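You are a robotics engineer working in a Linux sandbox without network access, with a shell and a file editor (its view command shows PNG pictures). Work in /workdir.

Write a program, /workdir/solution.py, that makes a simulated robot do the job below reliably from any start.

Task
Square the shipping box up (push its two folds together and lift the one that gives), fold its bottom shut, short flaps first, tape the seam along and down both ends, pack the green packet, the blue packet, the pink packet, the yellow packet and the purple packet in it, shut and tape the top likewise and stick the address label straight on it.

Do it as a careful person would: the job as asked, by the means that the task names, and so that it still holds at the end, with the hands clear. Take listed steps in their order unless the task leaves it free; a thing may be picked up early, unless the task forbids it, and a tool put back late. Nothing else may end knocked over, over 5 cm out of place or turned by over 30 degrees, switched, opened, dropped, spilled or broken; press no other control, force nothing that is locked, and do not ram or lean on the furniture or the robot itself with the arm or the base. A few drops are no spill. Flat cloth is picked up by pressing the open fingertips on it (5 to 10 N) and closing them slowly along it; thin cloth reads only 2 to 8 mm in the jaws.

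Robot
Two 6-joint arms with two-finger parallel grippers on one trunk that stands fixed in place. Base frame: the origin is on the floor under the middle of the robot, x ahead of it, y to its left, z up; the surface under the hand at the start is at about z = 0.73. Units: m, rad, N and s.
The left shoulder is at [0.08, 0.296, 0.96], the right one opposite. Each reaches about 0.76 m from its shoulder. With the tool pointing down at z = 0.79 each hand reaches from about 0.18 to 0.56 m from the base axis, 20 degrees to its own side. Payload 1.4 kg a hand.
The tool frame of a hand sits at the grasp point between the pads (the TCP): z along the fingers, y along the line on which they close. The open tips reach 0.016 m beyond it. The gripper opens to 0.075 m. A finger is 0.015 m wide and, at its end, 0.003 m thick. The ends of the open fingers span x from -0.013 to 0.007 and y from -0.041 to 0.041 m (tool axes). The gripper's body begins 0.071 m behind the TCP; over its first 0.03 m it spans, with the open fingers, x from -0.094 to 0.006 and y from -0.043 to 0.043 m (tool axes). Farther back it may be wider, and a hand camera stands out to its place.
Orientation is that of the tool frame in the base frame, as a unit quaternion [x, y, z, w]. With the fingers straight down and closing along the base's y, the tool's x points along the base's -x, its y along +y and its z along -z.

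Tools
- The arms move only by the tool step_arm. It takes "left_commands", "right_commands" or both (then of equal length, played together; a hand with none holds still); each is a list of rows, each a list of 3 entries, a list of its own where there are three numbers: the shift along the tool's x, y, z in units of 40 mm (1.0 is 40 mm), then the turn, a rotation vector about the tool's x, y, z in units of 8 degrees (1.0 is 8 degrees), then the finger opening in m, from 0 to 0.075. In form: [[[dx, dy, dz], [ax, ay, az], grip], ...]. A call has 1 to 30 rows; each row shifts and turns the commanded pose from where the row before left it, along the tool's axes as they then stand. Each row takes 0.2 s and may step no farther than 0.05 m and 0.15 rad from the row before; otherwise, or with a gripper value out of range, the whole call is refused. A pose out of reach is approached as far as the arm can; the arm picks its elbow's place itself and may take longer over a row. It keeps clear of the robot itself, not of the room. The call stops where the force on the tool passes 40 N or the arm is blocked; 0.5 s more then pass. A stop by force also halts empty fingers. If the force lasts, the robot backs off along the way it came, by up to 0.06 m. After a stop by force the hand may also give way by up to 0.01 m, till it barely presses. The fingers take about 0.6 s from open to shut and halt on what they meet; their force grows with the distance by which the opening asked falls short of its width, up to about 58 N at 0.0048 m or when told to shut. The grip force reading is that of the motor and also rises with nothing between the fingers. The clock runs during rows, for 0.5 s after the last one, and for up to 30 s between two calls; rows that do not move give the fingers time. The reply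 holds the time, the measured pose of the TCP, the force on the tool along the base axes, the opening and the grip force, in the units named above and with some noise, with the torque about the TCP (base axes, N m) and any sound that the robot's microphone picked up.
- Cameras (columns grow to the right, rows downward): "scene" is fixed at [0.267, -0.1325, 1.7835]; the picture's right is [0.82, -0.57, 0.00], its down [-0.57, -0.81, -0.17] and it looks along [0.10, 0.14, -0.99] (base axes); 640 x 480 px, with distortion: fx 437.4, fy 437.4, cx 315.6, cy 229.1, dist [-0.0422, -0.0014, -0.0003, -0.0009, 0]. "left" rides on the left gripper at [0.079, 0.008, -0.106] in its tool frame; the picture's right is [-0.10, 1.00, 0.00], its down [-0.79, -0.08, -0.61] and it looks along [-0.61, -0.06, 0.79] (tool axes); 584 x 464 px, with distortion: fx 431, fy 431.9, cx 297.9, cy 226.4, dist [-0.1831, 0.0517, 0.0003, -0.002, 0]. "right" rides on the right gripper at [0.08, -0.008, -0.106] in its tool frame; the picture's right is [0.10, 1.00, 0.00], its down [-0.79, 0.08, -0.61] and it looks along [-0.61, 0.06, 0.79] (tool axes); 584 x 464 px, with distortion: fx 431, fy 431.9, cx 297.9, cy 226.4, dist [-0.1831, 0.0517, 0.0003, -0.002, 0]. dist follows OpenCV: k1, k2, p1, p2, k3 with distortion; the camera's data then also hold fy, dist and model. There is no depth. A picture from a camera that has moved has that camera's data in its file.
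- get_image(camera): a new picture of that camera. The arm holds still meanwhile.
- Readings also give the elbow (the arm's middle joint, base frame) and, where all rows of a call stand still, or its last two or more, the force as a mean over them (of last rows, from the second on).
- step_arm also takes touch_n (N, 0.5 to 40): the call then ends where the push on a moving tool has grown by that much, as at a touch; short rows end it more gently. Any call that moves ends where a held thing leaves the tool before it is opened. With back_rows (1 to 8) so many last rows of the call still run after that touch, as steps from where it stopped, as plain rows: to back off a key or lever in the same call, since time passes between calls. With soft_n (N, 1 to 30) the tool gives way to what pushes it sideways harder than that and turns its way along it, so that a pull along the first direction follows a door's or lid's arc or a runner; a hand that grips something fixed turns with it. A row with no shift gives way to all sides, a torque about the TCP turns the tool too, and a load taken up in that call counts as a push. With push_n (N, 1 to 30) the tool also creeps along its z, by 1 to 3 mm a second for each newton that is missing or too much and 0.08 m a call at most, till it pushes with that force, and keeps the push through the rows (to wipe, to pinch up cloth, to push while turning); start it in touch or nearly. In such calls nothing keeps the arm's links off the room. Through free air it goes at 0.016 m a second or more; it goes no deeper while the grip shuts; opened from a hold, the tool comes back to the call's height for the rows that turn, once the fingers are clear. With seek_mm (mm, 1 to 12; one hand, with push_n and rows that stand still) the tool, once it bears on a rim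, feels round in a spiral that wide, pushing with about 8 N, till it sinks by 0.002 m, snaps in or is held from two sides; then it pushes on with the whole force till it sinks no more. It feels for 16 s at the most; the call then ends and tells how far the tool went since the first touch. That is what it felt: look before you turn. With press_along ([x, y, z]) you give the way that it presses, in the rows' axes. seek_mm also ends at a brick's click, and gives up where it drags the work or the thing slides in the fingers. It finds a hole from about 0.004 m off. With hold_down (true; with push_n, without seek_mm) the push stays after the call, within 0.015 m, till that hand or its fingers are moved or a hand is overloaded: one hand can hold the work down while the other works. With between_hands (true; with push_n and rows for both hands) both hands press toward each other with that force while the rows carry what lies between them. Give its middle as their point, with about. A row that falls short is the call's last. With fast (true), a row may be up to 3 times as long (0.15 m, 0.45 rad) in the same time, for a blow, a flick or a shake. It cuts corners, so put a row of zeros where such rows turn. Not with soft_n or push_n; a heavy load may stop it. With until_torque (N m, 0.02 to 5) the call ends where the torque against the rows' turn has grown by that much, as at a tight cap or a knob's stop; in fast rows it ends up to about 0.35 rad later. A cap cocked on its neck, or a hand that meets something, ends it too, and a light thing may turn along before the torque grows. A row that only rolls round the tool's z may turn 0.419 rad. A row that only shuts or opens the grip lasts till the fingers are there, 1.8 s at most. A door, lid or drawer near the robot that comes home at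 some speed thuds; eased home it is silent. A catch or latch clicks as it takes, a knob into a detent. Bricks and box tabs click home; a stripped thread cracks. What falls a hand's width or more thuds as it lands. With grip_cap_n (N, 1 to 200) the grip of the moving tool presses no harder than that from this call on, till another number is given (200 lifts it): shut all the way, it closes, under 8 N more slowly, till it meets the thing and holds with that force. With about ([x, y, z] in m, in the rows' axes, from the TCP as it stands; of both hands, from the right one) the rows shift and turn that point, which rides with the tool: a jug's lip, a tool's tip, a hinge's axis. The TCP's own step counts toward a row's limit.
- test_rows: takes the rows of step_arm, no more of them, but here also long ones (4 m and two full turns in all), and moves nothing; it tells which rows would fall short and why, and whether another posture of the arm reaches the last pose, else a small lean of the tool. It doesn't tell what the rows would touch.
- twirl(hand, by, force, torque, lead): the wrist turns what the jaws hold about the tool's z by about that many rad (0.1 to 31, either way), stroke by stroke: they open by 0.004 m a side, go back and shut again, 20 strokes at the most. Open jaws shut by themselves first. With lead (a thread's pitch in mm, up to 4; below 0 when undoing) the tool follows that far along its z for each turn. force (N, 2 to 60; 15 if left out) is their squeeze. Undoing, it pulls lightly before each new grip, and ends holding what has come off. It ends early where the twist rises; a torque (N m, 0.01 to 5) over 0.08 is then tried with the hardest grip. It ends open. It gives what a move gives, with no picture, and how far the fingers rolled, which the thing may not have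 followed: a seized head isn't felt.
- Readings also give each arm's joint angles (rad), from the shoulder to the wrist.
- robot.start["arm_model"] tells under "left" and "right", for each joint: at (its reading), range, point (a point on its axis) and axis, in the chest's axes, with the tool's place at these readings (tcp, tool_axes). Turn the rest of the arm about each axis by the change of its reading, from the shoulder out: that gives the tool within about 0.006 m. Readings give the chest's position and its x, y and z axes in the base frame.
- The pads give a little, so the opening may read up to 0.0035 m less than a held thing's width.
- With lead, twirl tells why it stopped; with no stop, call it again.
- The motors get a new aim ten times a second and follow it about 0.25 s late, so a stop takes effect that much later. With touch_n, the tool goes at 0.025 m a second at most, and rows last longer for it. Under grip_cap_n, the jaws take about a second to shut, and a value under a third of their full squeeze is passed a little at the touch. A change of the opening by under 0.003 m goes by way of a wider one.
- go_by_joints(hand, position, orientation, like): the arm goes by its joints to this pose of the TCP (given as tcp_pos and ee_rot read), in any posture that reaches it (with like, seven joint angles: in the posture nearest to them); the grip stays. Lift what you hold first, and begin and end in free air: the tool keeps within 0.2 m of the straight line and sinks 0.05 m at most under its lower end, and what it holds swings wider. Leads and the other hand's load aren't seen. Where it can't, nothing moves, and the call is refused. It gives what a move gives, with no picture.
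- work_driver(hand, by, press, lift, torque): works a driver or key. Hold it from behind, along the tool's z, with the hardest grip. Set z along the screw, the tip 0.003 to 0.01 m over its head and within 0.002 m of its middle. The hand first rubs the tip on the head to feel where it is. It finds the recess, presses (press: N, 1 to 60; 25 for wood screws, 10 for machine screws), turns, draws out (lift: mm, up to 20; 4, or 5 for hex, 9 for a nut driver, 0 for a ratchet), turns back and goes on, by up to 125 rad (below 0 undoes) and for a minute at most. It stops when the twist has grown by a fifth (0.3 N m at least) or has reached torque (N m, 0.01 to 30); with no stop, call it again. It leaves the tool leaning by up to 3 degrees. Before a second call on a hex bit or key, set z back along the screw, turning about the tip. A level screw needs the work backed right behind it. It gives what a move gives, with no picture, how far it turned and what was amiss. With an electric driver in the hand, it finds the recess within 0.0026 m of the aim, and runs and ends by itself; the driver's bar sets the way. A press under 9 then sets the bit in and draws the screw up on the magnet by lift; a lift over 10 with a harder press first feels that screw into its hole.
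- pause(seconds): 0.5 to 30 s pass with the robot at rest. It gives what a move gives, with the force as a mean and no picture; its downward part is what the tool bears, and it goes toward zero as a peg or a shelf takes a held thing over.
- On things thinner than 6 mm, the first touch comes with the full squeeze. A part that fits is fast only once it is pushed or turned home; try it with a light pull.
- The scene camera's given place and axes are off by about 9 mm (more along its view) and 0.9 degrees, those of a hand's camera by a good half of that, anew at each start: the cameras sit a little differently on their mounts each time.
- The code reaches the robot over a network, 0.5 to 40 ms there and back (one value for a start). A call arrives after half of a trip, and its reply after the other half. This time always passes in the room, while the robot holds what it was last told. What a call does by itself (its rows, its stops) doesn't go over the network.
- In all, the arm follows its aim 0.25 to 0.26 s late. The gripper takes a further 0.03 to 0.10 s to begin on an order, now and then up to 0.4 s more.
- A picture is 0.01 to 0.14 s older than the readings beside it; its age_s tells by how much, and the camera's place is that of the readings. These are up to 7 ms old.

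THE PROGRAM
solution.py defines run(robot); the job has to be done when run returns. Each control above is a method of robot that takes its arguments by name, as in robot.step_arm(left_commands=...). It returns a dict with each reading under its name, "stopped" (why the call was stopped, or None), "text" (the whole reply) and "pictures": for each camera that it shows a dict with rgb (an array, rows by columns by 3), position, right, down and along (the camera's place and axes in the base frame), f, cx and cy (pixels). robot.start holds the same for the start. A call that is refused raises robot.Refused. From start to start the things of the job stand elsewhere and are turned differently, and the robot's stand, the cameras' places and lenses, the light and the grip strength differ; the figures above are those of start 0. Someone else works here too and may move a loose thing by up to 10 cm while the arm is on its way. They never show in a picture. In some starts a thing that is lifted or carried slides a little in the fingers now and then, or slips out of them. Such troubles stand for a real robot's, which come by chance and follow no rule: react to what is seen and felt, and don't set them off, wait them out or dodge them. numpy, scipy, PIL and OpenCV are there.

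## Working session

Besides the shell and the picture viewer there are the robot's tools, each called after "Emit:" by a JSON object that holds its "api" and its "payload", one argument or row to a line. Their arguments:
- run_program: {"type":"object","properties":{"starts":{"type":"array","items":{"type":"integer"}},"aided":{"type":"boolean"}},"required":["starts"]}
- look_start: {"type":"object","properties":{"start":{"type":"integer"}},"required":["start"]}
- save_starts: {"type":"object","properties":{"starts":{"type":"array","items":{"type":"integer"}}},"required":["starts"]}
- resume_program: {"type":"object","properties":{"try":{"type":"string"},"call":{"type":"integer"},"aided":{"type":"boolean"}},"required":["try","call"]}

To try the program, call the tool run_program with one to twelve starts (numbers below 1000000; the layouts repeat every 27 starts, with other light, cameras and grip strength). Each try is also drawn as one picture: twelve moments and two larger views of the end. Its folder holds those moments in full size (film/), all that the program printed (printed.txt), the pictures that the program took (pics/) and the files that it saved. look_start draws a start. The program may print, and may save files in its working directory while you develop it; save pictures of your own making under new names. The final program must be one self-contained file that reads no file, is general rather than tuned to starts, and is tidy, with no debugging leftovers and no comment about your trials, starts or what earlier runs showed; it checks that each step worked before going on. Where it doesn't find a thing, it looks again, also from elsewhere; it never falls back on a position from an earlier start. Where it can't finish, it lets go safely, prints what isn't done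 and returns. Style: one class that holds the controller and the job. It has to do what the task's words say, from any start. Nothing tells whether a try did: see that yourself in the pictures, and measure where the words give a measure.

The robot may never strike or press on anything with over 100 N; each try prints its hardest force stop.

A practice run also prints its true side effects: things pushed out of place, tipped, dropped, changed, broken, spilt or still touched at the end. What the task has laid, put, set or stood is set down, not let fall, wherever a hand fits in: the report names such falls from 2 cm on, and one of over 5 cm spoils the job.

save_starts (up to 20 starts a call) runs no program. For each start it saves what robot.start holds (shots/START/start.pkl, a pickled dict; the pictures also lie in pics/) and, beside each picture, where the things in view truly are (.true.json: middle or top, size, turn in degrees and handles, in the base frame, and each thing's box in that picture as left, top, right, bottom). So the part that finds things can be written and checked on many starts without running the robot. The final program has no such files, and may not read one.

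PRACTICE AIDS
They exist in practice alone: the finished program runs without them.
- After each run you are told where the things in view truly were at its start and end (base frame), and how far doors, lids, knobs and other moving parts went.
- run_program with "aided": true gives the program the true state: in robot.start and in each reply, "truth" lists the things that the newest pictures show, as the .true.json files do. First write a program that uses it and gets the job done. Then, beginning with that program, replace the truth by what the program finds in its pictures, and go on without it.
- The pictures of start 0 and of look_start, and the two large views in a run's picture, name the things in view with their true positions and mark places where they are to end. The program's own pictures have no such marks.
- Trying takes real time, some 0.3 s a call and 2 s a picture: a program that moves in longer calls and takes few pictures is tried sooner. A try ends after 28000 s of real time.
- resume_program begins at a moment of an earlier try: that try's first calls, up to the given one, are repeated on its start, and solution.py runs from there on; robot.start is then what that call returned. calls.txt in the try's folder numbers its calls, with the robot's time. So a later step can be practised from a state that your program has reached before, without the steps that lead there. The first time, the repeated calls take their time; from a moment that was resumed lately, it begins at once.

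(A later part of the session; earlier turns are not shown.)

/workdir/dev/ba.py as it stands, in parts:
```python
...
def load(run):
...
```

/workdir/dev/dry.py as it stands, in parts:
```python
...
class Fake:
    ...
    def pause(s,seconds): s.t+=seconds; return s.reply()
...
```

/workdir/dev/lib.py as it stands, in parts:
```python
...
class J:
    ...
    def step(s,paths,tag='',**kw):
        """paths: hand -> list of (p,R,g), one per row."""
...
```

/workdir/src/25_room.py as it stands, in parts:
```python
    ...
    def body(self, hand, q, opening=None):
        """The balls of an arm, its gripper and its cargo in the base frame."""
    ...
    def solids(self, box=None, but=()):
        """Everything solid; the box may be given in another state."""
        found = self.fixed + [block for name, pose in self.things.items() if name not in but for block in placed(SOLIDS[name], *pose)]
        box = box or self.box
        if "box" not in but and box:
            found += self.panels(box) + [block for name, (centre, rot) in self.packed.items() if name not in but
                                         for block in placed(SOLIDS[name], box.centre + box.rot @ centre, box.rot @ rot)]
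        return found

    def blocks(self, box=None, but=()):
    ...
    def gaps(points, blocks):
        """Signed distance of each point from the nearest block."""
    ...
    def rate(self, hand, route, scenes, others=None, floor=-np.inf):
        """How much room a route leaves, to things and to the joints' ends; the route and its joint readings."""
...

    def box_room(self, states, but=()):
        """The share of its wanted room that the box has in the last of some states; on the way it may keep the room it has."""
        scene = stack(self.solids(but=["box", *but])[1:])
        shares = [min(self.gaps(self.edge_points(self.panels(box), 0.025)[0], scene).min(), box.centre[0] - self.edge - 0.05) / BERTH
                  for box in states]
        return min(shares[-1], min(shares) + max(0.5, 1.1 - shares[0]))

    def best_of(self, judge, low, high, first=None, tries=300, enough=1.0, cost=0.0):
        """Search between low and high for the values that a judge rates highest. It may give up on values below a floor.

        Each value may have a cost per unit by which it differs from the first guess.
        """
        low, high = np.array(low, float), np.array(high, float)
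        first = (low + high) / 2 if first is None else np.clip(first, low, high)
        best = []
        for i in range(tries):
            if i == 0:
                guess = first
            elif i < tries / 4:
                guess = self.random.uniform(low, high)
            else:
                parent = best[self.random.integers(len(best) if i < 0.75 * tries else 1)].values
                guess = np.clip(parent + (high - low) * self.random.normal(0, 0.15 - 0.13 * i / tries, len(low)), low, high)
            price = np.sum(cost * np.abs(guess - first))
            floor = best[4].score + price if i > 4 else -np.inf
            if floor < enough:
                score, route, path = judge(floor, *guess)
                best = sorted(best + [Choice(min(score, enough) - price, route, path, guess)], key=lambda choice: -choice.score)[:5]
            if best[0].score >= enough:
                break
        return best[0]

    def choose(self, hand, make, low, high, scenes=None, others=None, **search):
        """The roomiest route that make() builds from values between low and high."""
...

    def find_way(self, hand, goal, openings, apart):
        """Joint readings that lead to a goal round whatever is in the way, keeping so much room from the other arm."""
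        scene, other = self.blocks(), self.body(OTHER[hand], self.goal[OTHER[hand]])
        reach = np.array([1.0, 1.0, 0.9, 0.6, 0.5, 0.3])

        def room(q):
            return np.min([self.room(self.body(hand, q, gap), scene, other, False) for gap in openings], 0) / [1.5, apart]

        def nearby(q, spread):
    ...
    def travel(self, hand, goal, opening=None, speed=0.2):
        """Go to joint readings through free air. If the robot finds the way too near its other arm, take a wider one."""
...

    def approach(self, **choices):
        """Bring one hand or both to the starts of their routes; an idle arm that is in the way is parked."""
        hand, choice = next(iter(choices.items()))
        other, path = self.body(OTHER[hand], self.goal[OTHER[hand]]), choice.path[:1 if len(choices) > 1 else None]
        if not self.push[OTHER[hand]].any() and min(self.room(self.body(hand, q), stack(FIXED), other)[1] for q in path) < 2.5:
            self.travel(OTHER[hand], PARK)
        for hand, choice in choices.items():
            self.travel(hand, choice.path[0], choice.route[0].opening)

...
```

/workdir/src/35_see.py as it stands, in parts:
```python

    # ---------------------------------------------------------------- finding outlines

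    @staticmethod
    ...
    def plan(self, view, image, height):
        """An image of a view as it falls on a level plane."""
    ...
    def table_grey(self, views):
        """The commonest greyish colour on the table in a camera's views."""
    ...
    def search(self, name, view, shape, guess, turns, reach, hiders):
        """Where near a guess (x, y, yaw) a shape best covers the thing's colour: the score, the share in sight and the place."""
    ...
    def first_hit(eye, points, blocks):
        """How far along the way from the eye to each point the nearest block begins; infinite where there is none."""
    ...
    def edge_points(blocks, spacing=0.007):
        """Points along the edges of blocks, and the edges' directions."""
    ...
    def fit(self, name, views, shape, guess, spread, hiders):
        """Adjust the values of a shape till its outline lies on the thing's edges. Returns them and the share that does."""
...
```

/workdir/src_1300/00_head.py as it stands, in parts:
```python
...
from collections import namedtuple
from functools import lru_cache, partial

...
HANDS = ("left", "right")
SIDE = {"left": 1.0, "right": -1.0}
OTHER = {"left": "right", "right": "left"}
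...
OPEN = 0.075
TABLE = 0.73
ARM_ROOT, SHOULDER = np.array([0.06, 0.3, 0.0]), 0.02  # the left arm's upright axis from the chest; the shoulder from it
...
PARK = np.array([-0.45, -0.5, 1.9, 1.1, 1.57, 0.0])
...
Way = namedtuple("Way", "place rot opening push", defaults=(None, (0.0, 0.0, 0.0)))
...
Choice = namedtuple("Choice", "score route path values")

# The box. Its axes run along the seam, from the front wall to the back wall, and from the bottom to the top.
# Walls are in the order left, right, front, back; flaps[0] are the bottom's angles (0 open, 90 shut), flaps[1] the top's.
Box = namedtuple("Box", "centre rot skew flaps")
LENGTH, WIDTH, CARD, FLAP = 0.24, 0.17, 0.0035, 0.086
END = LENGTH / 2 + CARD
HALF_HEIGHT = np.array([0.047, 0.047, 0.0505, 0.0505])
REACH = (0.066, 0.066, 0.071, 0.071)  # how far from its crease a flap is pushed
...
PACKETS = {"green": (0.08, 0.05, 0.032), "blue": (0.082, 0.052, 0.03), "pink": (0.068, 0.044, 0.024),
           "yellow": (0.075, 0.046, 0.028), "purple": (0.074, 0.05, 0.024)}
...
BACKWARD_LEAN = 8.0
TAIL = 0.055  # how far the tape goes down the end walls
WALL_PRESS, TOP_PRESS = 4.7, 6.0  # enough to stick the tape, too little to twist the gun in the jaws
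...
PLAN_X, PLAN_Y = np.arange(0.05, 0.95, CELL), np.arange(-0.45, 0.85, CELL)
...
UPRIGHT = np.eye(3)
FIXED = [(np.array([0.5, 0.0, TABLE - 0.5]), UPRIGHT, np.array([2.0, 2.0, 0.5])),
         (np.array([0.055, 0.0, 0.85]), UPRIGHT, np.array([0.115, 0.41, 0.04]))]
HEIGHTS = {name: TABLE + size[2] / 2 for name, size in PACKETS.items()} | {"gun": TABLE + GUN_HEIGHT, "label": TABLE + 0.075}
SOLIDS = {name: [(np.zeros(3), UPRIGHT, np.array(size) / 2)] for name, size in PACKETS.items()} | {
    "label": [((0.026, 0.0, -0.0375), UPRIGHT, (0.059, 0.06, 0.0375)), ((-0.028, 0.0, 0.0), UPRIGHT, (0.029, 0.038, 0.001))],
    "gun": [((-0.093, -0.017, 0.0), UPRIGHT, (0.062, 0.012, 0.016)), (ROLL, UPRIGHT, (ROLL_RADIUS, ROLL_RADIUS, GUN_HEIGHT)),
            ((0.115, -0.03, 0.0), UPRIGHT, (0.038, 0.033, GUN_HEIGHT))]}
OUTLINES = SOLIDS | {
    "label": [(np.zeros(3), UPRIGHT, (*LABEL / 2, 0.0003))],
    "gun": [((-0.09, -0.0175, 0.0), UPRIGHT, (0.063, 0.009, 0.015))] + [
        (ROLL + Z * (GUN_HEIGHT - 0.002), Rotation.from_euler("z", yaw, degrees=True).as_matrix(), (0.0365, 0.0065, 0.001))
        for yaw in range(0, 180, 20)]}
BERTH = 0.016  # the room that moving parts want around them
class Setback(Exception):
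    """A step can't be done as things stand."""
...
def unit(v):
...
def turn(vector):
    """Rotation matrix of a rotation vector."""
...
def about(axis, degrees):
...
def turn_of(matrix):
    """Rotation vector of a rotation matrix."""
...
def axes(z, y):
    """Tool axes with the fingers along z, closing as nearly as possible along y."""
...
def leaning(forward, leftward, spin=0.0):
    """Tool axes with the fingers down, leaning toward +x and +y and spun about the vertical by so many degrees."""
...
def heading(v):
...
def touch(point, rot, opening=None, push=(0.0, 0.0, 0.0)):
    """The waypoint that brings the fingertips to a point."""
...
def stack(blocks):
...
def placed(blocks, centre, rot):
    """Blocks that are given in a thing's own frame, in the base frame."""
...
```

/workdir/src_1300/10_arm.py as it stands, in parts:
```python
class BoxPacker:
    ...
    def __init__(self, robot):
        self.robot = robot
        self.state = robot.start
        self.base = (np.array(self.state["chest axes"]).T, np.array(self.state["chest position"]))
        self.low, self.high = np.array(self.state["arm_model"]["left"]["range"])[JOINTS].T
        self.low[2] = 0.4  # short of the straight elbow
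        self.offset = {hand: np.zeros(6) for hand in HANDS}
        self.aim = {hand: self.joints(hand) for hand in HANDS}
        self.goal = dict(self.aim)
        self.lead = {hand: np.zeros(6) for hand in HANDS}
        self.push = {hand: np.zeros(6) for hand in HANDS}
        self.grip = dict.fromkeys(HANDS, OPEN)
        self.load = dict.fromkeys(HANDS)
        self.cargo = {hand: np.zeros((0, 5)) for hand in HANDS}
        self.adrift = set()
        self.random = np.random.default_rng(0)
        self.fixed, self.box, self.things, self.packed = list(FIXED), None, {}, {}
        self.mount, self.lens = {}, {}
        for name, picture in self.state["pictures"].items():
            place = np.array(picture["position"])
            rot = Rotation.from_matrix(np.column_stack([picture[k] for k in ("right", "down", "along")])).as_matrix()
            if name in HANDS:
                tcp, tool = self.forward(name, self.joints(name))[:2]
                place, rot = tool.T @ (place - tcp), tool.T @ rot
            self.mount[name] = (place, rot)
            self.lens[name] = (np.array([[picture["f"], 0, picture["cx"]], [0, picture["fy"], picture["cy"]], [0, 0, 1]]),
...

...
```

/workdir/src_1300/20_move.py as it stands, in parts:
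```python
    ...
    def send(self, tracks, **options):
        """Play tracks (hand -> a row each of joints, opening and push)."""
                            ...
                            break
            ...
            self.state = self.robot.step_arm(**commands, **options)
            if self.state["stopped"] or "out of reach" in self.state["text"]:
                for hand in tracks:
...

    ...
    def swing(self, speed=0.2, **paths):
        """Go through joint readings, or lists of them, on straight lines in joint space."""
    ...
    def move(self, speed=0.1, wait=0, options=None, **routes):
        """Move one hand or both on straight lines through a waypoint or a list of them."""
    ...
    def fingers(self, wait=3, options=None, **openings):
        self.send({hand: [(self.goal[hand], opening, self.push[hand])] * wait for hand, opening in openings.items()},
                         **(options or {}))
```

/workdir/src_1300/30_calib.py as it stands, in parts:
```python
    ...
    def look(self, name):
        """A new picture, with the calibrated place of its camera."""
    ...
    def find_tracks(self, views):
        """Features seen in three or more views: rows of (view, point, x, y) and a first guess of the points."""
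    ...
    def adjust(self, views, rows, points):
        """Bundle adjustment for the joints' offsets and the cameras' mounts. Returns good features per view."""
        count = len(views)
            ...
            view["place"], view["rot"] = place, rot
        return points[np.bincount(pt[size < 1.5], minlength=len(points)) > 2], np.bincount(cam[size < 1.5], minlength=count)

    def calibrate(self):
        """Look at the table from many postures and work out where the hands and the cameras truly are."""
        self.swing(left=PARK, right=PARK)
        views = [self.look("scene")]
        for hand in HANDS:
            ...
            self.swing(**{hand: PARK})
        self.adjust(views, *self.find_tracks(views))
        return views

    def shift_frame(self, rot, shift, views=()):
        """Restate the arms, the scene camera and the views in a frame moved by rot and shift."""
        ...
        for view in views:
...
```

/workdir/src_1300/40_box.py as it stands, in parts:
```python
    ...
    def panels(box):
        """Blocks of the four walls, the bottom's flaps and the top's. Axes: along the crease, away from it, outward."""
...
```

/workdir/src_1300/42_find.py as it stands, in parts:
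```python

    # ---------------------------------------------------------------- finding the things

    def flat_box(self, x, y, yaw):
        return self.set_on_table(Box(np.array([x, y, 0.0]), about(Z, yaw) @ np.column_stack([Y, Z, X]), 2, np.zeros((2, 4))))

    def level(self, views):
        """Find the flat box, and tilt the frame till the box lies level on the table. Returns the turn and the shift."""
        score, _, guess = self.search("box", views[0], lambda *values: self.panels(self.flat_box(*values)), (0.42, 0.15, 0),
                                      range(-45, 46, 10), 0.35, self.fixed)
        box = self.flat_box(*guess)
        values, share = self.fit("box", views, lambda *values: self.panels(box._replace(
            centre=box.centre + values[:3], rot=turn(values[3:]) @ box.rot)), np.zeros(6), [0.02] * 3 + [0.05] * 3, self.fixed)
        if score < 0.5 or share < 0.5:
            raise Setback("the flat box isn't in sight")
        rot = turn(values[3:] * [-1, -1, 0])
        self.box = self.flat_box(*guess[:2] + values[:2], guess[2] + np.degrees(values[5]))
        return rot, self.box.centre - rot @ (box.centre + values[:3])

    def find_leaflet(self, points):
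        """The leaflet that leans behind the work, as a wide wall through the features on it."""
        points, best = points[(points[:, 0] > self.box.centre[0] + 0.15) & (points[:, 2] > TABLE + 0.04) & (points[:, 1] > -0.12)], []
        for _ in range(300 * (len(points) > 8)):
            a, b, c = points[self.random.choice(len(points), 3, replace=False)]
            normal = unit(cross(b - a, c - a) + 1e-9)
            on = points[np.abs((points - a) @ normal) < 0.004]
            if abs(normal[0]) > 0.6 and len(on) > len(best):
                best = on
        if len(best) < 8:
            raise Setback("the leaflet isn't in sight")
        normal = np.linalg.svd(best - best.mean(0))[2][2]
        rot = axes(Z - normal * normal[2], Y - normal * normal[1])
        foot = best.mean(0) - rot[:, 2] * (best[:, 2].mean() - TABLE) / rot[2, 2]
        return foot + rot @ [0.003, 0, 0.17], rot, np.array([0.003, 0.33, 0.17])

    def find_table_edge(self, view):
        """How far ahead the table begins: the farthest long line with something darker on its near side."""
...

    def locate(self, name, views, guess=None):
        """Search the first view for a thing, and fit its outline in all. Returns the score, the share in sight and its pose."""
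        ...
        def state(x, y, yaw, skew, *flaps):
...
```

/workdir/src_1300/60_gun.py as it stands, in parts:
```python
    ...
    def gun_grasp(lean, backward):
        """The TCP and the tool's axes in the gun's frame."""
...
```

```bash
cd /workdir; python3 - <<'E'
import re
def sub(f,a,b,n=1):
    s=open('src/'+f).read(); assert s.count(a)>=1,(f,a); open('src/'+f,'w').write(s.replace(a,b) if n==0 else s.replace(a,b,n))
sub('00_head.py','from functools import','from contextlib import contextmanager, suppress\nfrom functools import')
sub('00_head.py','''# The box. Its axes''','''# The outcome of a look: whether the thing was recognised, how well, what share of it is in sight, and its pose.
Sighting = namedtuple("Sighting", "sure merit seen pose")

# The box. Its axes''')
sub('00_head.py','''HALF_HEIGHT =''','''SHORT, LONG = (0, 1), (2, 3)
HALF_HEIGHT =''')
sub('00_head.py','''TAIL = 0.055  # how far the tape goes down the end walls''','''TAILS = (0.055, 0.047)  # how far the bottom's tape and the top's go down the end walls''')
sub('10_arm.py','''        self.load = dict.fromkeys(HANDS)
        self.cargo = {hand: np.zeros((0, 5)) for hand in HANDS}
        self.adrift = set()
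        self.random = np.random.default_rng(0)
        self.fixed, self.box, self.things, self.packed = list(FIXED), None, {}, {}
        self.mount, self.lens = {}, {}
''','''        self.adrift = set()  # arms whose aim is known only roughly
        self.sounds = []
        self.holding = dict.fromkeys(HANDS)  # the name of what a hand carries, its mass and centre, and balls on it
        self.load = dict.fromkeys(HANDS)
        self.cargo = {hand: np.zeros((0, 5)) for hand in HANDS}
        self.way_back = self.gun_hold = self.gun_home = None
        self.fixed, self.edge = list(FIXED), None
        self.box, self.maybe = None, []  # the state in which the box is expected, and others in which it may be
        self.things, self.packed, self.lost = {}, {}, set()  # poses on the table and in the box, and names without one
        self.random = np.random.default_rng(0)
        self.mount, self.lens, self.grey = {}, {}, {}
''')
sub('20_move.py','''            if self.state["stopped"] or''','''            self.sounds += (self.state.get("heard") or "").replace(",", " ").split()
            if self.state["stopped"] or''')
sub('20_move.py','''        self.send({hand: [(self.goal[hand], opening, self.push[hand])] * wait for hand, opening in openings.items()},
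                         **(options or {}))
''','''        self.send({hand: [(self.goal[hand], opening, self.push[hand])] * wait for hand, opening in openings.items()},
                  **(options or {}))

    def move_both(self, speed, steps):
        self.move(speed, **{hand: [step[hand] for step in steps] for hand in HANDS})

    def tips(self, hand):
        place, rot = self.pose(hand)
        return place + rot[:, 2] * 0.015

    def let_go(self, hand):
        """Note that a hand carries nothing any more."""
        self.holding[hand], self.load[hand], self.cargo[hand] = None, None, np.zeros((0, 5))
''')
sub('25_room.py','''        found = self.fixed + [block for name, pose in self.things.items() if name not in but for block in placed(SOLIDS[name], *pose)]
        box = box or self.box
''','''        box, but = box or self.box, [*but, *self.holding.values()]
        found = self.fixed + [block for name, pose in self.things.items() if name not in but for block in placed(SOLIDS[name], *pose)]
''')
s=open('src/25_room.py').read()
a=s.index('    def box_room'); b=s.index('    def best_of')
s=s[:a]+'''    def clearance(self, blocks, but):
        """The share of their wanted room that blocks on the table have from the things around them."""
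        return self.gaps(self.edge_points(blocks, 0.025)[0], stack(self.solids(but=but)[1:])).min() / BERTH

    def box_room(self, states, but=()):
        """The share of its wanted room that the box has in the last of some states; on the way it may keep the room it has."""
        shares = [min(self.clearance(self.panels(box), ["box", *but]), (box.centre[0] - self.edge - 0.05) / BERTH) for box in states]
        return min(shares[-1], min(shares) + max(0.5, 1.1 - shares[0]))

'''+s[b:]
a=s.index('    def find_way')
s=s[:a]+'''    def find_spot(self, room, plan, low, high, first):
        """Values for a place of the box that has room and suits the arms: the score, the values and the routes that plan() finds."""
        best, cost = (-np.inf, None, None), 0.5 / np.subtract(high, low)
        for count in range(10):
            wish = first + (self.random.uniform(low, high) - first) * min(1.0, count / 4)
            values = self.best_of(lambda floor, *values: (room(*values), None, None), low, high, wish, 80, cost=cost).values
            if room(*values) > best[0]:
                choices = plan(*values)
                score = min(room(*values), *(choice.score for choice in choices.values()))
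                best = max(best, (score, values, choices), key=lambda found: found[0])
            if best[0] > 0.85 - 0.03 * count:
                break
        return best

    @contextmanager
    def supposing(self, box, with_gun=False):
        """For planning: take the box to be in some state, and the gun to be in the left hand."""
        kept = self.box, self.gun_hold, dict(self.holding), dict(self.load), dict(self.cargo)
        self.box = box
        if with_gun:
            self.hold_gun(*self.gun_grasp(BACKWARD_LEAN, True))
        try:
            yield
        finally:
            self.box, self.gun_hold, self.holding, self.load, self.cargo = kept

'''+s[a:]
a=s.index('\n    def approach')
s=s[:a]+'''    def approach(self, name, **choices):
        """Bring one hand or both to the starts of their routes, and see that the thing they go for is still there."""
        self.check(min(choice.score for choice in choices.values()) > 0, "there is no room to get at the " + name)
        hand, choice = next(iter(choices.items()))
        other, path = self.body(OTHER[hand], self.goal[OTHER[hand]]), choice.path[:1 if len(choices) > 1 else None]
        if not self.push[OTHER[hand]].any() and min(self.room(self.body(hand, q), stack(FIXED), other)[1] for q in path) < 2.5:
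            self.travel(OTHER[hand], PARK)
        for hand, choice in choices.items():
            self.travel(hand, choice.path[0], choice.route[0].opening)
        self.confirm(name, hand)

    @staticmethod
    def check(condition, trouble):
        if not condition:
            raise Setback(trouble)

'''
open('src/25_room.py','w').write(s)
sub('30_calib.py','''Returns good features per view."""''','''Returns the points that fit well."""''')
sub('30_calib.py','''        return points[np.bincount(pt[size < 1.5], minlength=len(points)) > 2], np.bincount(cam[size < 1.5], minlength=count)
''','''        self.check(np.median(np.bincount(cam[size < 1.5], minlength=count)) > 15, "the pictures don't fit together")
        return points[np.bincount(pt[size < 1.5], minlength=len(points)) > 2]
''')
sub('30_calib.py','''        self.adjust(views, *self.find_tracks(views))
        return views
''','''        return views, self.adjust(views, *self.find_tracks(views))
''')
sub('30_calib.py','''        self.swing(left=PARK, right=PARK)
''','''        self.offset = {hand: np.zeros(6) for hand in HANDS}
        self.swing(left=PARK, right=PARK)
''')
sub('30_calib.py','views=()):','views):')
sub('35_see.py','''
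    # ---------------------------------------------------------------- finding outlines''','''    # ---------------------------------------------------------------- finding outlines''')
E
cat >> src/40_box.py <<'E'

    def set_on_table(self, box, lift=0.0):
        """The same box with its lowest corner on the table, or so far above it."""
        lowest = min(centre[2] - np.abs(rot[2]) @ half for centre, rot, half in self.panels(box))
        return box._replace(centre=box.centre + Z * (TABLE + lift - lowest))

    def lying_box(self, x, y, yaw, skew=2):
        """The open box on its front wall, with its bottom toward the robot."""
        return self.set_on_table(Box(np.array([x, y, 0.0]), about(Z, yaw) @ np.column_stack([Y, Z, X]), skew, np.zeros((2, 4))))

    def slid(self, x, y, swing):
        """States of the box as it slides to a place, swinging round."""
        box = self.box
        return [box._replace(centre=box.centre + ([x, y, box.centre[2]] - box.centre) * share, rot=about(Z, swing * share) @ box.rot)
                for share in np.linspace(0, 1, 5)]

    def side_for(self, hand, pair):
        """Of two facing walls or flaps, the one on that hand's side."""
        return max(pair, key=lambda index: SIDE[hand] * self.panels(self.box)[index][0][1])

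    def upper_end(self):
        return int(self.box.rot[2, 2] > 0)

    def upper_flap(self, box, index):
        return self.panels(box)[4 + 4 * self.upper_end() + index]

    def flap_angle(self, pair):
        return self.box.flaps[self.upper_end(), pair[0]]

    def with_flaps(self, pair, angle):
        """The box with a pair of its upper flaps at an angle."""
        flaps = self.box.flaps.copy()
        flaps[self.upper_end(), pair] = angle
        return self.box._replace(flaps=flaps)

    def seam(self):
        """The middle of the box's upper face, and axes along the seam (away and to the left), across it and up."""
        along = self.box.rot[:, 0] * np.sign(self.box.rot[:, 0] @ [1, 1, 0])
        return self.box.centre + Z * (HALF_HEIGHT[2] + CARD / 2), about(Z, heading(along))

    def inside(self, along, across, height):
        middle, frame = self.seam()
        return np.r_[middle[:2], FLOOR] + frame @ [along, across, height]
E
python3 - <<'E'
s=open('/workdir/src/42_find.py').read()
a=s.index('    def find_leaflet'); b=s.index('    def locate(')
keep=s[a:b].replace('''        if len(best) < 8:
            raise Setback("the leaflet isn't in sight")
''','''        self.check(len(best) >= 8, "the leaflet isn't in sight")
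''')
open('/workdir/src/42_find.py','w').write('''
    # ---------------------------------------------------------------- finding the things

    def get_bearings(self):
        """Calibrate the arms and the cameras, and find the box, the table's edge and the things on it."""
        self.fixed, self.box, self.things = list(FIXED), None, {}
        views, points = self.calibrate()
        self.grey = {name: self.table_grey([view for view in views if view["name"] == name]) for name in self.lens}
        rot, shift = self.level(views)
        self.shift_frame(rot, shift, views)
        self.fixed.append(self.find_leaflet(points @ rot.T + shift))
        for name in ("label", "gun", *PACKETS):
            anywhere = np.array([PLAN_X.mean(), PLAN_Y.mean(), HEIGHTS[name]]), UPRIGHT
            found = self.locate(name, views[:1], anywhere, 1.0)
            found = self.locate(name, views, found.pose, 0.01, 1) if found.sure else self.locate(name, views, anywhere, 1.0)
            self.check(found.sure, "the %s isn't in sight" % name)
            self.things[name] = found.pose
        self.gun_home, self.edge = self.things["gun"], self.find_table_edge(views[0])
        self.fixed.append((np.array([self.edge - 0.23, 0.77, 0.5]), UPRIGHT, np.array([0.2, 0.3, 0.47])))  # furniture beside the robot

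    def level(self, views):
        """Find the flat box, and tilt the frame till the box lies level on the table. Returns the turn and the shift."""
        score, _, guess = self.search("box", views[0], lambda *values: self.panels(self.lying_box(*values)),
                                      (PLAN_X.mean(), PLAN_Y.mean(), 0), range(-45, 46, 10), 0.4, self.fixed)
        box = self.lying_box(*guess)
        values, share = self.fit("box", views, lambda *values: self.panels(box._replace(
            centre=box.centre + values[:3], rot=turn(values[3:]) @ box.rot)), np.zeros(6), [0.02] * 3 + [0.05] * 3, self.fixed)
        self.check(score > 0.5 and share > 0.5, "the flat box isn't in sight")
        rot = turn(values[3:] * [-1, -1, 0])
        self.box = self.lying_box(*guess[:2] + values[:2], guess[2] + np.degrees(values[5]))
        return rot, self.box.centre - rot @ (box.centre + values[:3])

'''+keep+'''    def locate(self, name, views, expected, reach, searched=None):
        """Search some of the views within reach of an expected pose, or state of the box, and fit the outline in all."""
        hiders, most = self.solids(but=[name]), {"box": 30, "gun": 180}.get(name, 90) * (reach > 0.02)
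        spread = [0.01, 0.01, 8, 8][:4 if name == "box" and not expected.flaps.any() and expected.skew > 20 else 3]

        def pose(x, y, yaw, skewed=0.0):
            centre, rot = np.array([x, y, expected[0][2]]), about(Z, yaw) @ expected[1]
            return self.set_on_table(Box(centre, rot, expected.skew + skewed, expected.flaps)) if name == "box" else (centre, rot)

        def shape(*values):
            return self.panels(pose(*values)) if name == "box" else placed(OUTLINES[name], *pose(*values))

        score, seen, place = max((self.search(name, view, shape, (*expected[0][:2], 0), range(-most, most + 1, 12), reach, hiders)
                                  for view in views[:searched]), key=lambda found: found[0] + 0.3 * found[1])
        values, share = self.fit(name, views, shape, [*place, 0][:len(spread)], spread, hiders)
        return Sighting(seen > 0.25 and score > 0.3 * seen and share > 0.5, score / max(seen, 0.25) + 2 * share, seen, pose(*values))

    def follow(self, name, views, tolerance):
        """Look for a thing where it is expected, then all round. Notes its pose if that is off by more than a tolerance.

        Returns the share of it that is in sight, and whether it has moved or gone.
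        """
        states = [self.box, *self.maybe] if name == "box" else [self.things[name]]
        for reach in (0.01, 0.15 if name == "box" else 0.5):
            found = max((self.locate(name, views, state, reach) for state in states), key=lambda found: found[:2])
            if found.sure or found.seen < 0.5 and name not in self.lost:
                break
            self.lost.add(name)
        if not found.sure:
            return 0.0, name in self.lost
        self.lost.discard(name)
        turned = np.linalg.norm(turn_of(found.pose[1] @ states[0][1].T))
        off = np.linalg.norm(found.pose[0] - states[0][0]) + turned * (0.1 if name in ("box", "gun") else 0.03)
        if off > tolerance and name == "box":
            self.box = found.pose
        elif off > tolerance:
            self.things[name] = found.pose
        return found.seen, off > max(tolerance, 0.007)

    def survey(self, name, views, tolerance):
        """Follow a thing in some views and the others in the first. Returns its share in sight, and which have moved."""
        seen, moved = self.follow(name, views, tolerance)
        others = [other for other in ("box", *self.things) if other != name and other not in self.holding.values()]
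        return seen, [name] * moved + [other for other in others if self.follow(other, views[:1], 0.015)[1] and other not in self.lost]

    def take_stock(self, name="box"):
        """Bring the poses up to date. Till the wanted thing is well in sight, the arms make way and then look for themselves."""
        for count, hand in enumerate((None, None) + HANDS * 3):
            if count == 1:
                self.park()
            around = (self.box if name == "box" else self.things[name])[0]
            views = [self.look("scene")] + (self.peek(hand, around + self.random.normal(0, 0.012 * count, 3) * [1, 1, 0]) if hand else [])
            if self.survey(name, views, 0.0)[0] > (0.6 if count == 0 else 0.3):
                self.maybe = []
                return
        raise Setback("the %s isn't in sight" % name)

    def confirm(self, name, hand):
        """See that things are where they were; a small one is also looked at from the hand that goes for it."""
        views = [self.look(camera) for camera in (["scene"] if name == "box" else ["scene", hand])]
        moved = self.survey(name, views, 0.015 if name == "box" else 0.0)[1]
        self.check(not moved, "not where it was: " + ", ".join(moved))

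    def peek(self, hand, point, bearing=None):
        """A picture of a point from a hand, if it finds a place for it. A bearing is the wished direction of view, as a heading."""
        scene, (eye, lens) = self.blocks(), self.mount[hand]
        wish = heading(point - ARM_ROOT * [1, SIDE[hand], 1]) if bearing is None else bearing

        def judge(floor, yaw, pitch, roll, distance):
            camera = about(Z, yaw) @ about(Y, 90 + pitch) @ about(Z, roll)
            place, tool = point - camera[:, 2] * distance, camera @ lens.T
            hidden = self.first_hit(place, (point + 0.1 * (place - point))[None], scene)[0] < 1
            score, route, path = self.rate(hand, [Way(place - tool @ eye, tool, self.grip[hand])], [scene], None, floor)
            return score - hidden, route, path

        choice = self.best_of(judge, [wish - 45, 25, -180, 0.22], [wish + 45, 85 if bearing is None else 50, 180, 0.4])
        if choice.score < 0.7:
            return []
        self.travel(OTHER[hand], PARK)
        self.travel(hand, choice.path[0])
        return [self.look(hand)]

    def park(self):
        for hand in sorted(HANDS, key=lambda hand: -self.pose(hand)[0][2]):
            self.travel(hand, PARK)
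''')
E
cat > src/45_square.py <<'E'

    # ---------------------------------------------------------------- squaring

    @staticmethod
    def fold_frame(box):
        """The point on the table under the lying box's left fold, and axes that run ahead, to the left and up."""
        frame = about(Z, heading(box.rot[:, 0]) - 90)
        return np.r_[box.centre[:2], TABLE] + frame @ Y * (LENGTH + WIDTH * np.cos(np.radians(box.skew))) / 2, frame

    def on_folds(self, box, skew, tilt, force=0.0, out=0.0, lifts=(0.0045, 0.0045), down=0.0):
        """Waypoints for shut fingertips that push the two folds together, with the box so skewed and its front wall so tilted.

        As it opens, the box is drawn toward the middle, where the right arm can follow it.
        """
        origin, frame = self.fold_frame(box)
        left = LENGTH * np.array([0, np.cos(np.radians(tilt)), np.sin(np.radians(tilt))])
        right = WIDTH * np.array([0, -np.cos(np.radians(skew - tilt)), np.sin(np.radians(skew - tilt))])
        drawn = np.clip(origin[1] - 0.3, 0, 0.115) * np.clip((skew - max(30, box.skew)) / 60, 0, 1)
        hinge, apart, opened = origin - frame @ Y * (LENGTH + drawn), unit(left - right), np.clip((skew - 20) / 100, 0, 1.1)
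        return dict(left=touch(hinge + frame @ (left + apart * [1, 1, 0] * out + Z * lifts[0]),
                               frame @ leaning(10, -27 - 13 * opened, 15), 0.0, -frame @ apart * force - Z * down),
                    right=touch(hinge + frame @ (right - apart * out + Z * lifts[1]),
                                frame @ leaning(24 - 4 * opened, 29 + opened, -18), 0.0, frame @ apart * force - Z * down))

    def plan_square(self, box, but=()):
        """How well both arms can follow the folds of a lying box."""
        ways, skew = partial(self.on_folds, box), box.skew * (box.skew > 20)
        steps = [ways(skew, 0, 0, 0.02 if skew else 0.012, (0.03, 0.03)), ways(skew, 0), ways(max(skew, 38), 14), ways(75, 19),
                 ways(135, 33), ways(88, 0.7, 0, 0.035)]
        scenes = [self.blocks(but=["box", *but])] * len(steps)
        return {hand: Choice(*self.rate(hand, [step[hand] for step in steps], scenes), None) for hand in HANDS}

    def lay_out(self):
        """Bring the flat box to where it can be squared, with the gun out of the way."""
        def states(x, y, yaw):
            return self.slid(x, y, yaw + 90 - heading(self.box.rot[:, 0]))

        def room(*values):
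            way = states(*values)
            squared = self.lying_box(*way[-1].centre[:2], values[2], 90)
            return min(self.box_room(way, ["gun"]), self.box_room([squared], ["gun"]),
                       *(choice.score for choice in self.plan_square(way[-1], ["gun"]).values()))

        here = (*self.box.centre[:2], heading(self.box.rot[:, 0]) - 90)
        low, high = np.array([0.31, 0.13, -15]), np.array([0.44, 0.29, 15])
        values = self.best_of(lambda floor, *values: (room(*values), None, None), low, high, (0.385, 0.2, 0), 200, cost=0.3 / (high - low)).values
        stay = room(*here) > min(room(*values), 1) - 0.25 and np.all((low - 0.01 < here) & (here < high + 0.01))
        way = states(*(here if stay else values))
        self.stow_gun(max(self.fold_frame(box)[0][1] for box in way) + 0.08)
        if not stay:
            self.slide_flat(way)

    def slide_flat(self, states):
        """Press on the flat box with both hands and draw it over the table."""
        start, end = self.fold_frame(states[0]), self.fold_frame(states[-1])

        def route(x, y, *angles):
            return [touch(origin + frame @ [x, y, z], frame @ leaning(*angles), 0.0, -Z * push) for (origin, frame), z, push in (
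                (start, 0.04, 0), (start, 0.018, 0), (start, 0.009, 3), (end, 0.009, 3), (end, 0.04, 0))]

        scenes, cost = [self.blocks(but=["box"])] * 5, np.array([2, 2, 0, 0, 0])
        choices = dict(left=self.choose("left", route, [-0.09, -0.1, 0, -20, -40], [0.0, -0.03, 40, 30, 40], scenes,
                                        first=[-0.03, -0.04, 15, 0, 0], cost=cost),
                       right=self.choose("right", route, [-0.09, -0.37, 0, -20, -40], [0.0, -0.24, 40, 30, 40], scenes,
                                         first=[-0.03, -0.28, 15, 20, 0], cost=cost))
        self.approach("box", **choices)
        self.box, self.maybe = states[-1], []
        for k, speed in ((1, 0.08), (2, 0.02), (3, 0.05), (4, 0.06)):
            self.move(speed, **{hand: choice.route[k] for hand, choice in choices.items()})
        self.take_stock()

    def span(self):
        return np.linalg.norm(self.tips("left") - self.tips("right"))

    def pop_open(self, ways, height):
        """Push the flat box's folds together and lift them till the walls give. The right fingertip goes so high on its fold."""
        self.move_both(0.02, [ways(0, 0, 0, 0.012, (0.002, 0.002), 2)])
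        level = np.array([self.tips(hand)[2] for hand in HANDS]) - TABLE + [0.0, height]
        lifted = partial(ways, 0, 0, out=0.003, lifts=level + [0.03, 0.026])
        self.move_both(0.02, [ways(0, 0, 0, 0.012, level + 0.001), ways(0, 0, 1, 0.003, level), ways(0, 0, 5, 0.003, level)])
        for speed, force in ((0.04, 7), (0.1, 12)):
            if self.span() > 0.395:
                self.move_both(speed, [lifted(force)])
        before = self.span()
        if before > 0.395:
            self.move_both(0.1, [lifted(27)] * 2)
            self.move_both(0.05, [ways(27, 11, 22), ways(38, 14, 11)])
            if 0.33 < self.span() < before - 0.008:
                return True
            if self.span() > 0.33:
                self.move_both(0.06, [ways(0, 0, 5, 0.003, level + 0.01), ways(0, 0, 2, 0.003, level + 0.001), ways(0, 0, 0, 0.014, level + 0.003)])
        self.move_both(0.08, [ways(0, 0, 0, 0.014, (0.04, 0.04))])
        return False

    def open_box(self, height):
        """Open the box far beyond square and hold it there till the creases have set, so that it springs back to square."""
        box = self.box
        ways, (origin, frame) = partial(self.on_folds, box), self.fold_frame(box)
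        self.approach("box", **self.plan_square(box))
        self.maybe = [self.lying_box(*box.centre[:2], heading(frame[:, 0]), skew) for skew in (2, 30, 50, 70)]
        if box.skew > 20:
            self.move_both(0.04, [ways(box.skew, 0, 0, 0.015), ways(box.skew, 0, 3), ways(box.skew + 5, 10, 4)])
        elif not self.pop_open(ways, height):
            return
        self.move_both(0.09, [ways(*step) for step in ((55, 16, 6), (75, 19, 4), (95, 23, 3), (115, 28, 3), (135, 33, 4))
                              if step[0] > box.skew + 10])
        self.state = self.robot.pause(seconds=8)
        self.move_both(0.09, [ways(120, 26, 2), ways(108, 17, 1.5), ways(96, 6, 1), ways(90, 0.7, 0.3), ways(88, 0.7, 0, 0.035),
                              ways(88, 0.7, 0, 0.035, (0.025, 0.025))])
        middle = np.mean([way.place for way in ways(90, 0).values()], 0)
        self.box = self.lying_box(*middle[:2], heading(frame[:, 0]), 90)

    def square(self):
        """Square the box up; it ends lying on its front wall."""
        self.take_stock()
        for height in (0.006, 0.0075, 0.0045, 0.006):
            if self.box.skew > 82:
                return
            if self.box.skew < 20:
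                self.lay_out()
            self.open_box(height)
            self.take_stock()
        self.check(self.box.skew > 82, "the box doesn't stay square")
E
cat > src/50_turn.py <<'E'

    # ---------------------------------------------------------------- turning the box

    def rolled(self, pair, x, y, bearing):
        """States of the box as it is lifted, rolled a quarter turn away and set down, with its axis on a new bearing."""
        box, axis = self.box, self.panels(self.box)[self.side_for("left", pair)][1][:, 2]
        return [self.set_on_table(box._replace(centre=box.centre + ([x, y, 0] - box.centre) * share,
                                               rot=about(Z, (bearing - heading(axis)) * share) @ about(axis, 90 * share) @ box.rot), lift)
                for share, lift in zip(ROLLING, LIFTS)]

    def plan_roll(self, pair, states):
        """Routes that hold the box between two walls as in a lathe: open fingertips drive it and shut ones are a pivot.

        Till flaps keep the box square, the driving fingertips have to lie across the creases.
        """
        scenes, raised = [self.blocks(state) for state in states], 0.015 * (pair == LONG and abs(self.box.rot[2, 2]) < 0.5)
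        grips = {hand: [(centre + rot @ [0, raised, CARD / 2 + 0.025 * (k in (0, len(states) - 1))], rot)
                        for k, (centre, rot, _) in enumerate(self.panels(state)[self.side_for(hand, pair)] for state in states)]
                 for hand in HANDS}

        def drive(hand, spin, *leans):
            return [touch(point, rot @ about(Z, spin) @ about(Y, 180 + np.interp(share, [0, 1], leans)), OPEN)
                    for (point, rot), share in zip(grips[hand], ROLLING)]

        def pivot(hand, spin, across, down):
            return [touch(point, about(Z, heading(-rot[:, 2]) + across) @ about(Y, 90 + down) @ about(Z, spin), 0.0)
                    for point, rot in grips[hand]]

        plans = []
        for driver in HANDS:
            resting = self.choose(OTHER[driver], partial(pivot, OTHER[driver]), [-110, -35, 0], [110, 35, 40], scenes, tries=200)
            for spin, play in ((90, 30), (-90, 30)) if pair == SHORT else ((0, 60), (-110, 60), (110, 60)):
                plans.append({OTHER[driver]: resting, driver: self.choose(
                    driver, partial(drive, driver), [spin - play, -42, -42], [spin + play, 42, 42], scenes, tries=150)})
                if plans[-1][driver].score >= min(resting.score, 0.9):
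                    break
            if min(choice.score for choice in plans[-1].values()) > 0.9:
                break
        return max(plans, key=lambda plan: min(choice.score for choice in plan.values()))

    def roll_box(self, pair, first):
        """Roll the box a quarter turn, to a place near a first choice."""
        _, values, choices = self.find_spot(lambda *values: self.box_room(self.rolled(pair, *values)),
                                            lambda *values: self.plan_roll(pair, self.rolled(pair, *values)),
                                            [0.31, 0.08, first[2] - 15], [0.45, 0.26, first[2] + 15], first)
        self.approach("box", **choices)
        self.box, self.maybe = self.rolled(pair, *values)[-1], [self.box]
        routes = {hand: choice.route for hand, choice in choices.items()}
        pressed = {hand: [way._replace(push=unit(far.place + far.rot[:, 2] * 0.015 - way.place - way.rot[:, 2] * 0.015) * SQUEEZE)
                          for way, far in zip(routes[hand], routes[OTHER[hand]])] for hand in HANDS}
        self.move(0.04, **{hand: [routes[hand][1], pressed[hand][1]] for hand in HANDS})
        self.move(0.08, **{hand: route[2:-1] for hand, route in pressed.items()})
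        self.move(0.05, **{hand: route[-2:] for hand, route in routes.items()})
        self.take_stock()

    def stand_on_top(self):
        """Turn the squared box till its bottom is up."""
        self.square()
        if self.box.rot[2, 2] > -0.5:
            self.roll_box(SHORT, (0.38, 0.15, 90))
        self.check(self.box.rot[2, 2] < -0.5, "the box hasn't turned")

    def turn_over(self):
        """Turn the box onto an end wall and on till it stands on its bottom."""
        self.take_stock()
        if self.box.rot[2, 2] < -0.5:
            self.roll_box(LONG, (0.39, 0.16, 107))
        if abs(self.box.rot[2, 2]) < 0.5:
            self.roll_box(LONG, (0.38, 0.11, 115))
        self.check(self.box.rot[2, 2] > 0.5, "the box hasn't turned")

    def plan_steer(self, states):
        """The best route for either hand that pinches an upright long flap and slides the box."""
        states = [states[0], *states, states[-1]]
        scenes, plans = [self.blocks(state) for state in states], []

        def route(index, spin, along, lean):
            return [touch(centre + rot @ [along, FLAP / 2 - depth, 0], axes(-rot[:, 1], rot[:, 2] * spin) @ about(Y, lean), 0.04)
                    for (centre, rot, _), depth in zip((self.upper_flap(state, index) for state in states), [-0.025] + [0.02] * 5 + [-0.025])]

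        for hand in HANDS:
            for index in LONG:
                plans += [(hand, self.choose(hand, partial(route, index, spin), [-0.08, -60], [0.08, 60], scenes, tries=40)) for spin in (1, -1)]
        return dict([max(plans, key=lambda plan: plan[1].score)])

    def steer(self, states):
        (hand, choice), = self.plan_steer(states).items()
        if choice.score < 0.5:
            states = self.slid(*states[2].centre[:2], np.degrees(turn_of(states[2].rot @ states[0].rot.T)[2]))
            (hand, choice), = self.plan_steer(states).items()
        self.approach("box", **{hand: choice})
        self.box, self.maybe = states[-1], states[:-1:2]
        self.move(0.07, **{hand: choice.route[1]})
        self.fingers(4, **{hand: 0.0})
        self.move(0.1, wait=1, **{hand: [way._replace(opening=0.0) for way in choice.route[2:-1]]})
        self.fingers(3, **{hand: 0.04})
        self.move(0.1, **{hand: choice.route[-1]})
        self.take_stock()

    def bring_box(self, low, high, first, fit, plan):
        """Steer the box to a place and a heading of its seam where it has room and is fit for the work, unless it is so already.

        fit() rates the box's place quickly and plan() finds routes for it. Returns those for the place it ends in.
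        """
        def states(x, y, bearing):
            return self.slid(x, y, bearing - heading(self.seam()[1][:, 0]))

        def room(*values):
            way = states(*values)
            with self.supposing(way[-1]):
                suited = fit()
            return min(self.box_room(way), suited)

        def routes(*values):
            with self.supposing(states(*values)[-1]):
                return plan()

        wanted = 0.6
        for _ in range(4):
            here = np.array([*self.box.centre[:2], heading(self.seam()[1][:, 0])])
            if np.all(np.abs(here - np.clip(here, low, high)) < [0.01, 0.01, 5]) and fit() > wanted or self.flap_angle(LONG) > 20:
                choices = plan()
                if min(choice.score for choice in choices.values()) > wanted or self.flap_angle(LONG) > 20:
                    return choices
            score, first, _ = self.find_spot(room, routes, low, high, first)
            wanted = min(wanted, score - 0.25)
            self.check(score > 0, "there is no room to work on the box")
            self.steer(states(*first))
        raise Setback("the box doesn't get to its place")
E
python3 - <<'E'
s=open('/workdir/src/00_head.py').read()
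s=s.replace('''FLOOR = ''','''SQUEEZE = 7.0  # with which both hands hold the box to roll it
ROLLING, LIFTS = np.r_[0, 0, np.linspace(0, 1, 7), 1, 1], np.r_[0, 0, [0.03] * 7, 0, 0]  # the stages of a roll
FLOOR = ''')
open('/workdir/src/00_head.py','w').write(s)
E
```

```text
(no output)
```

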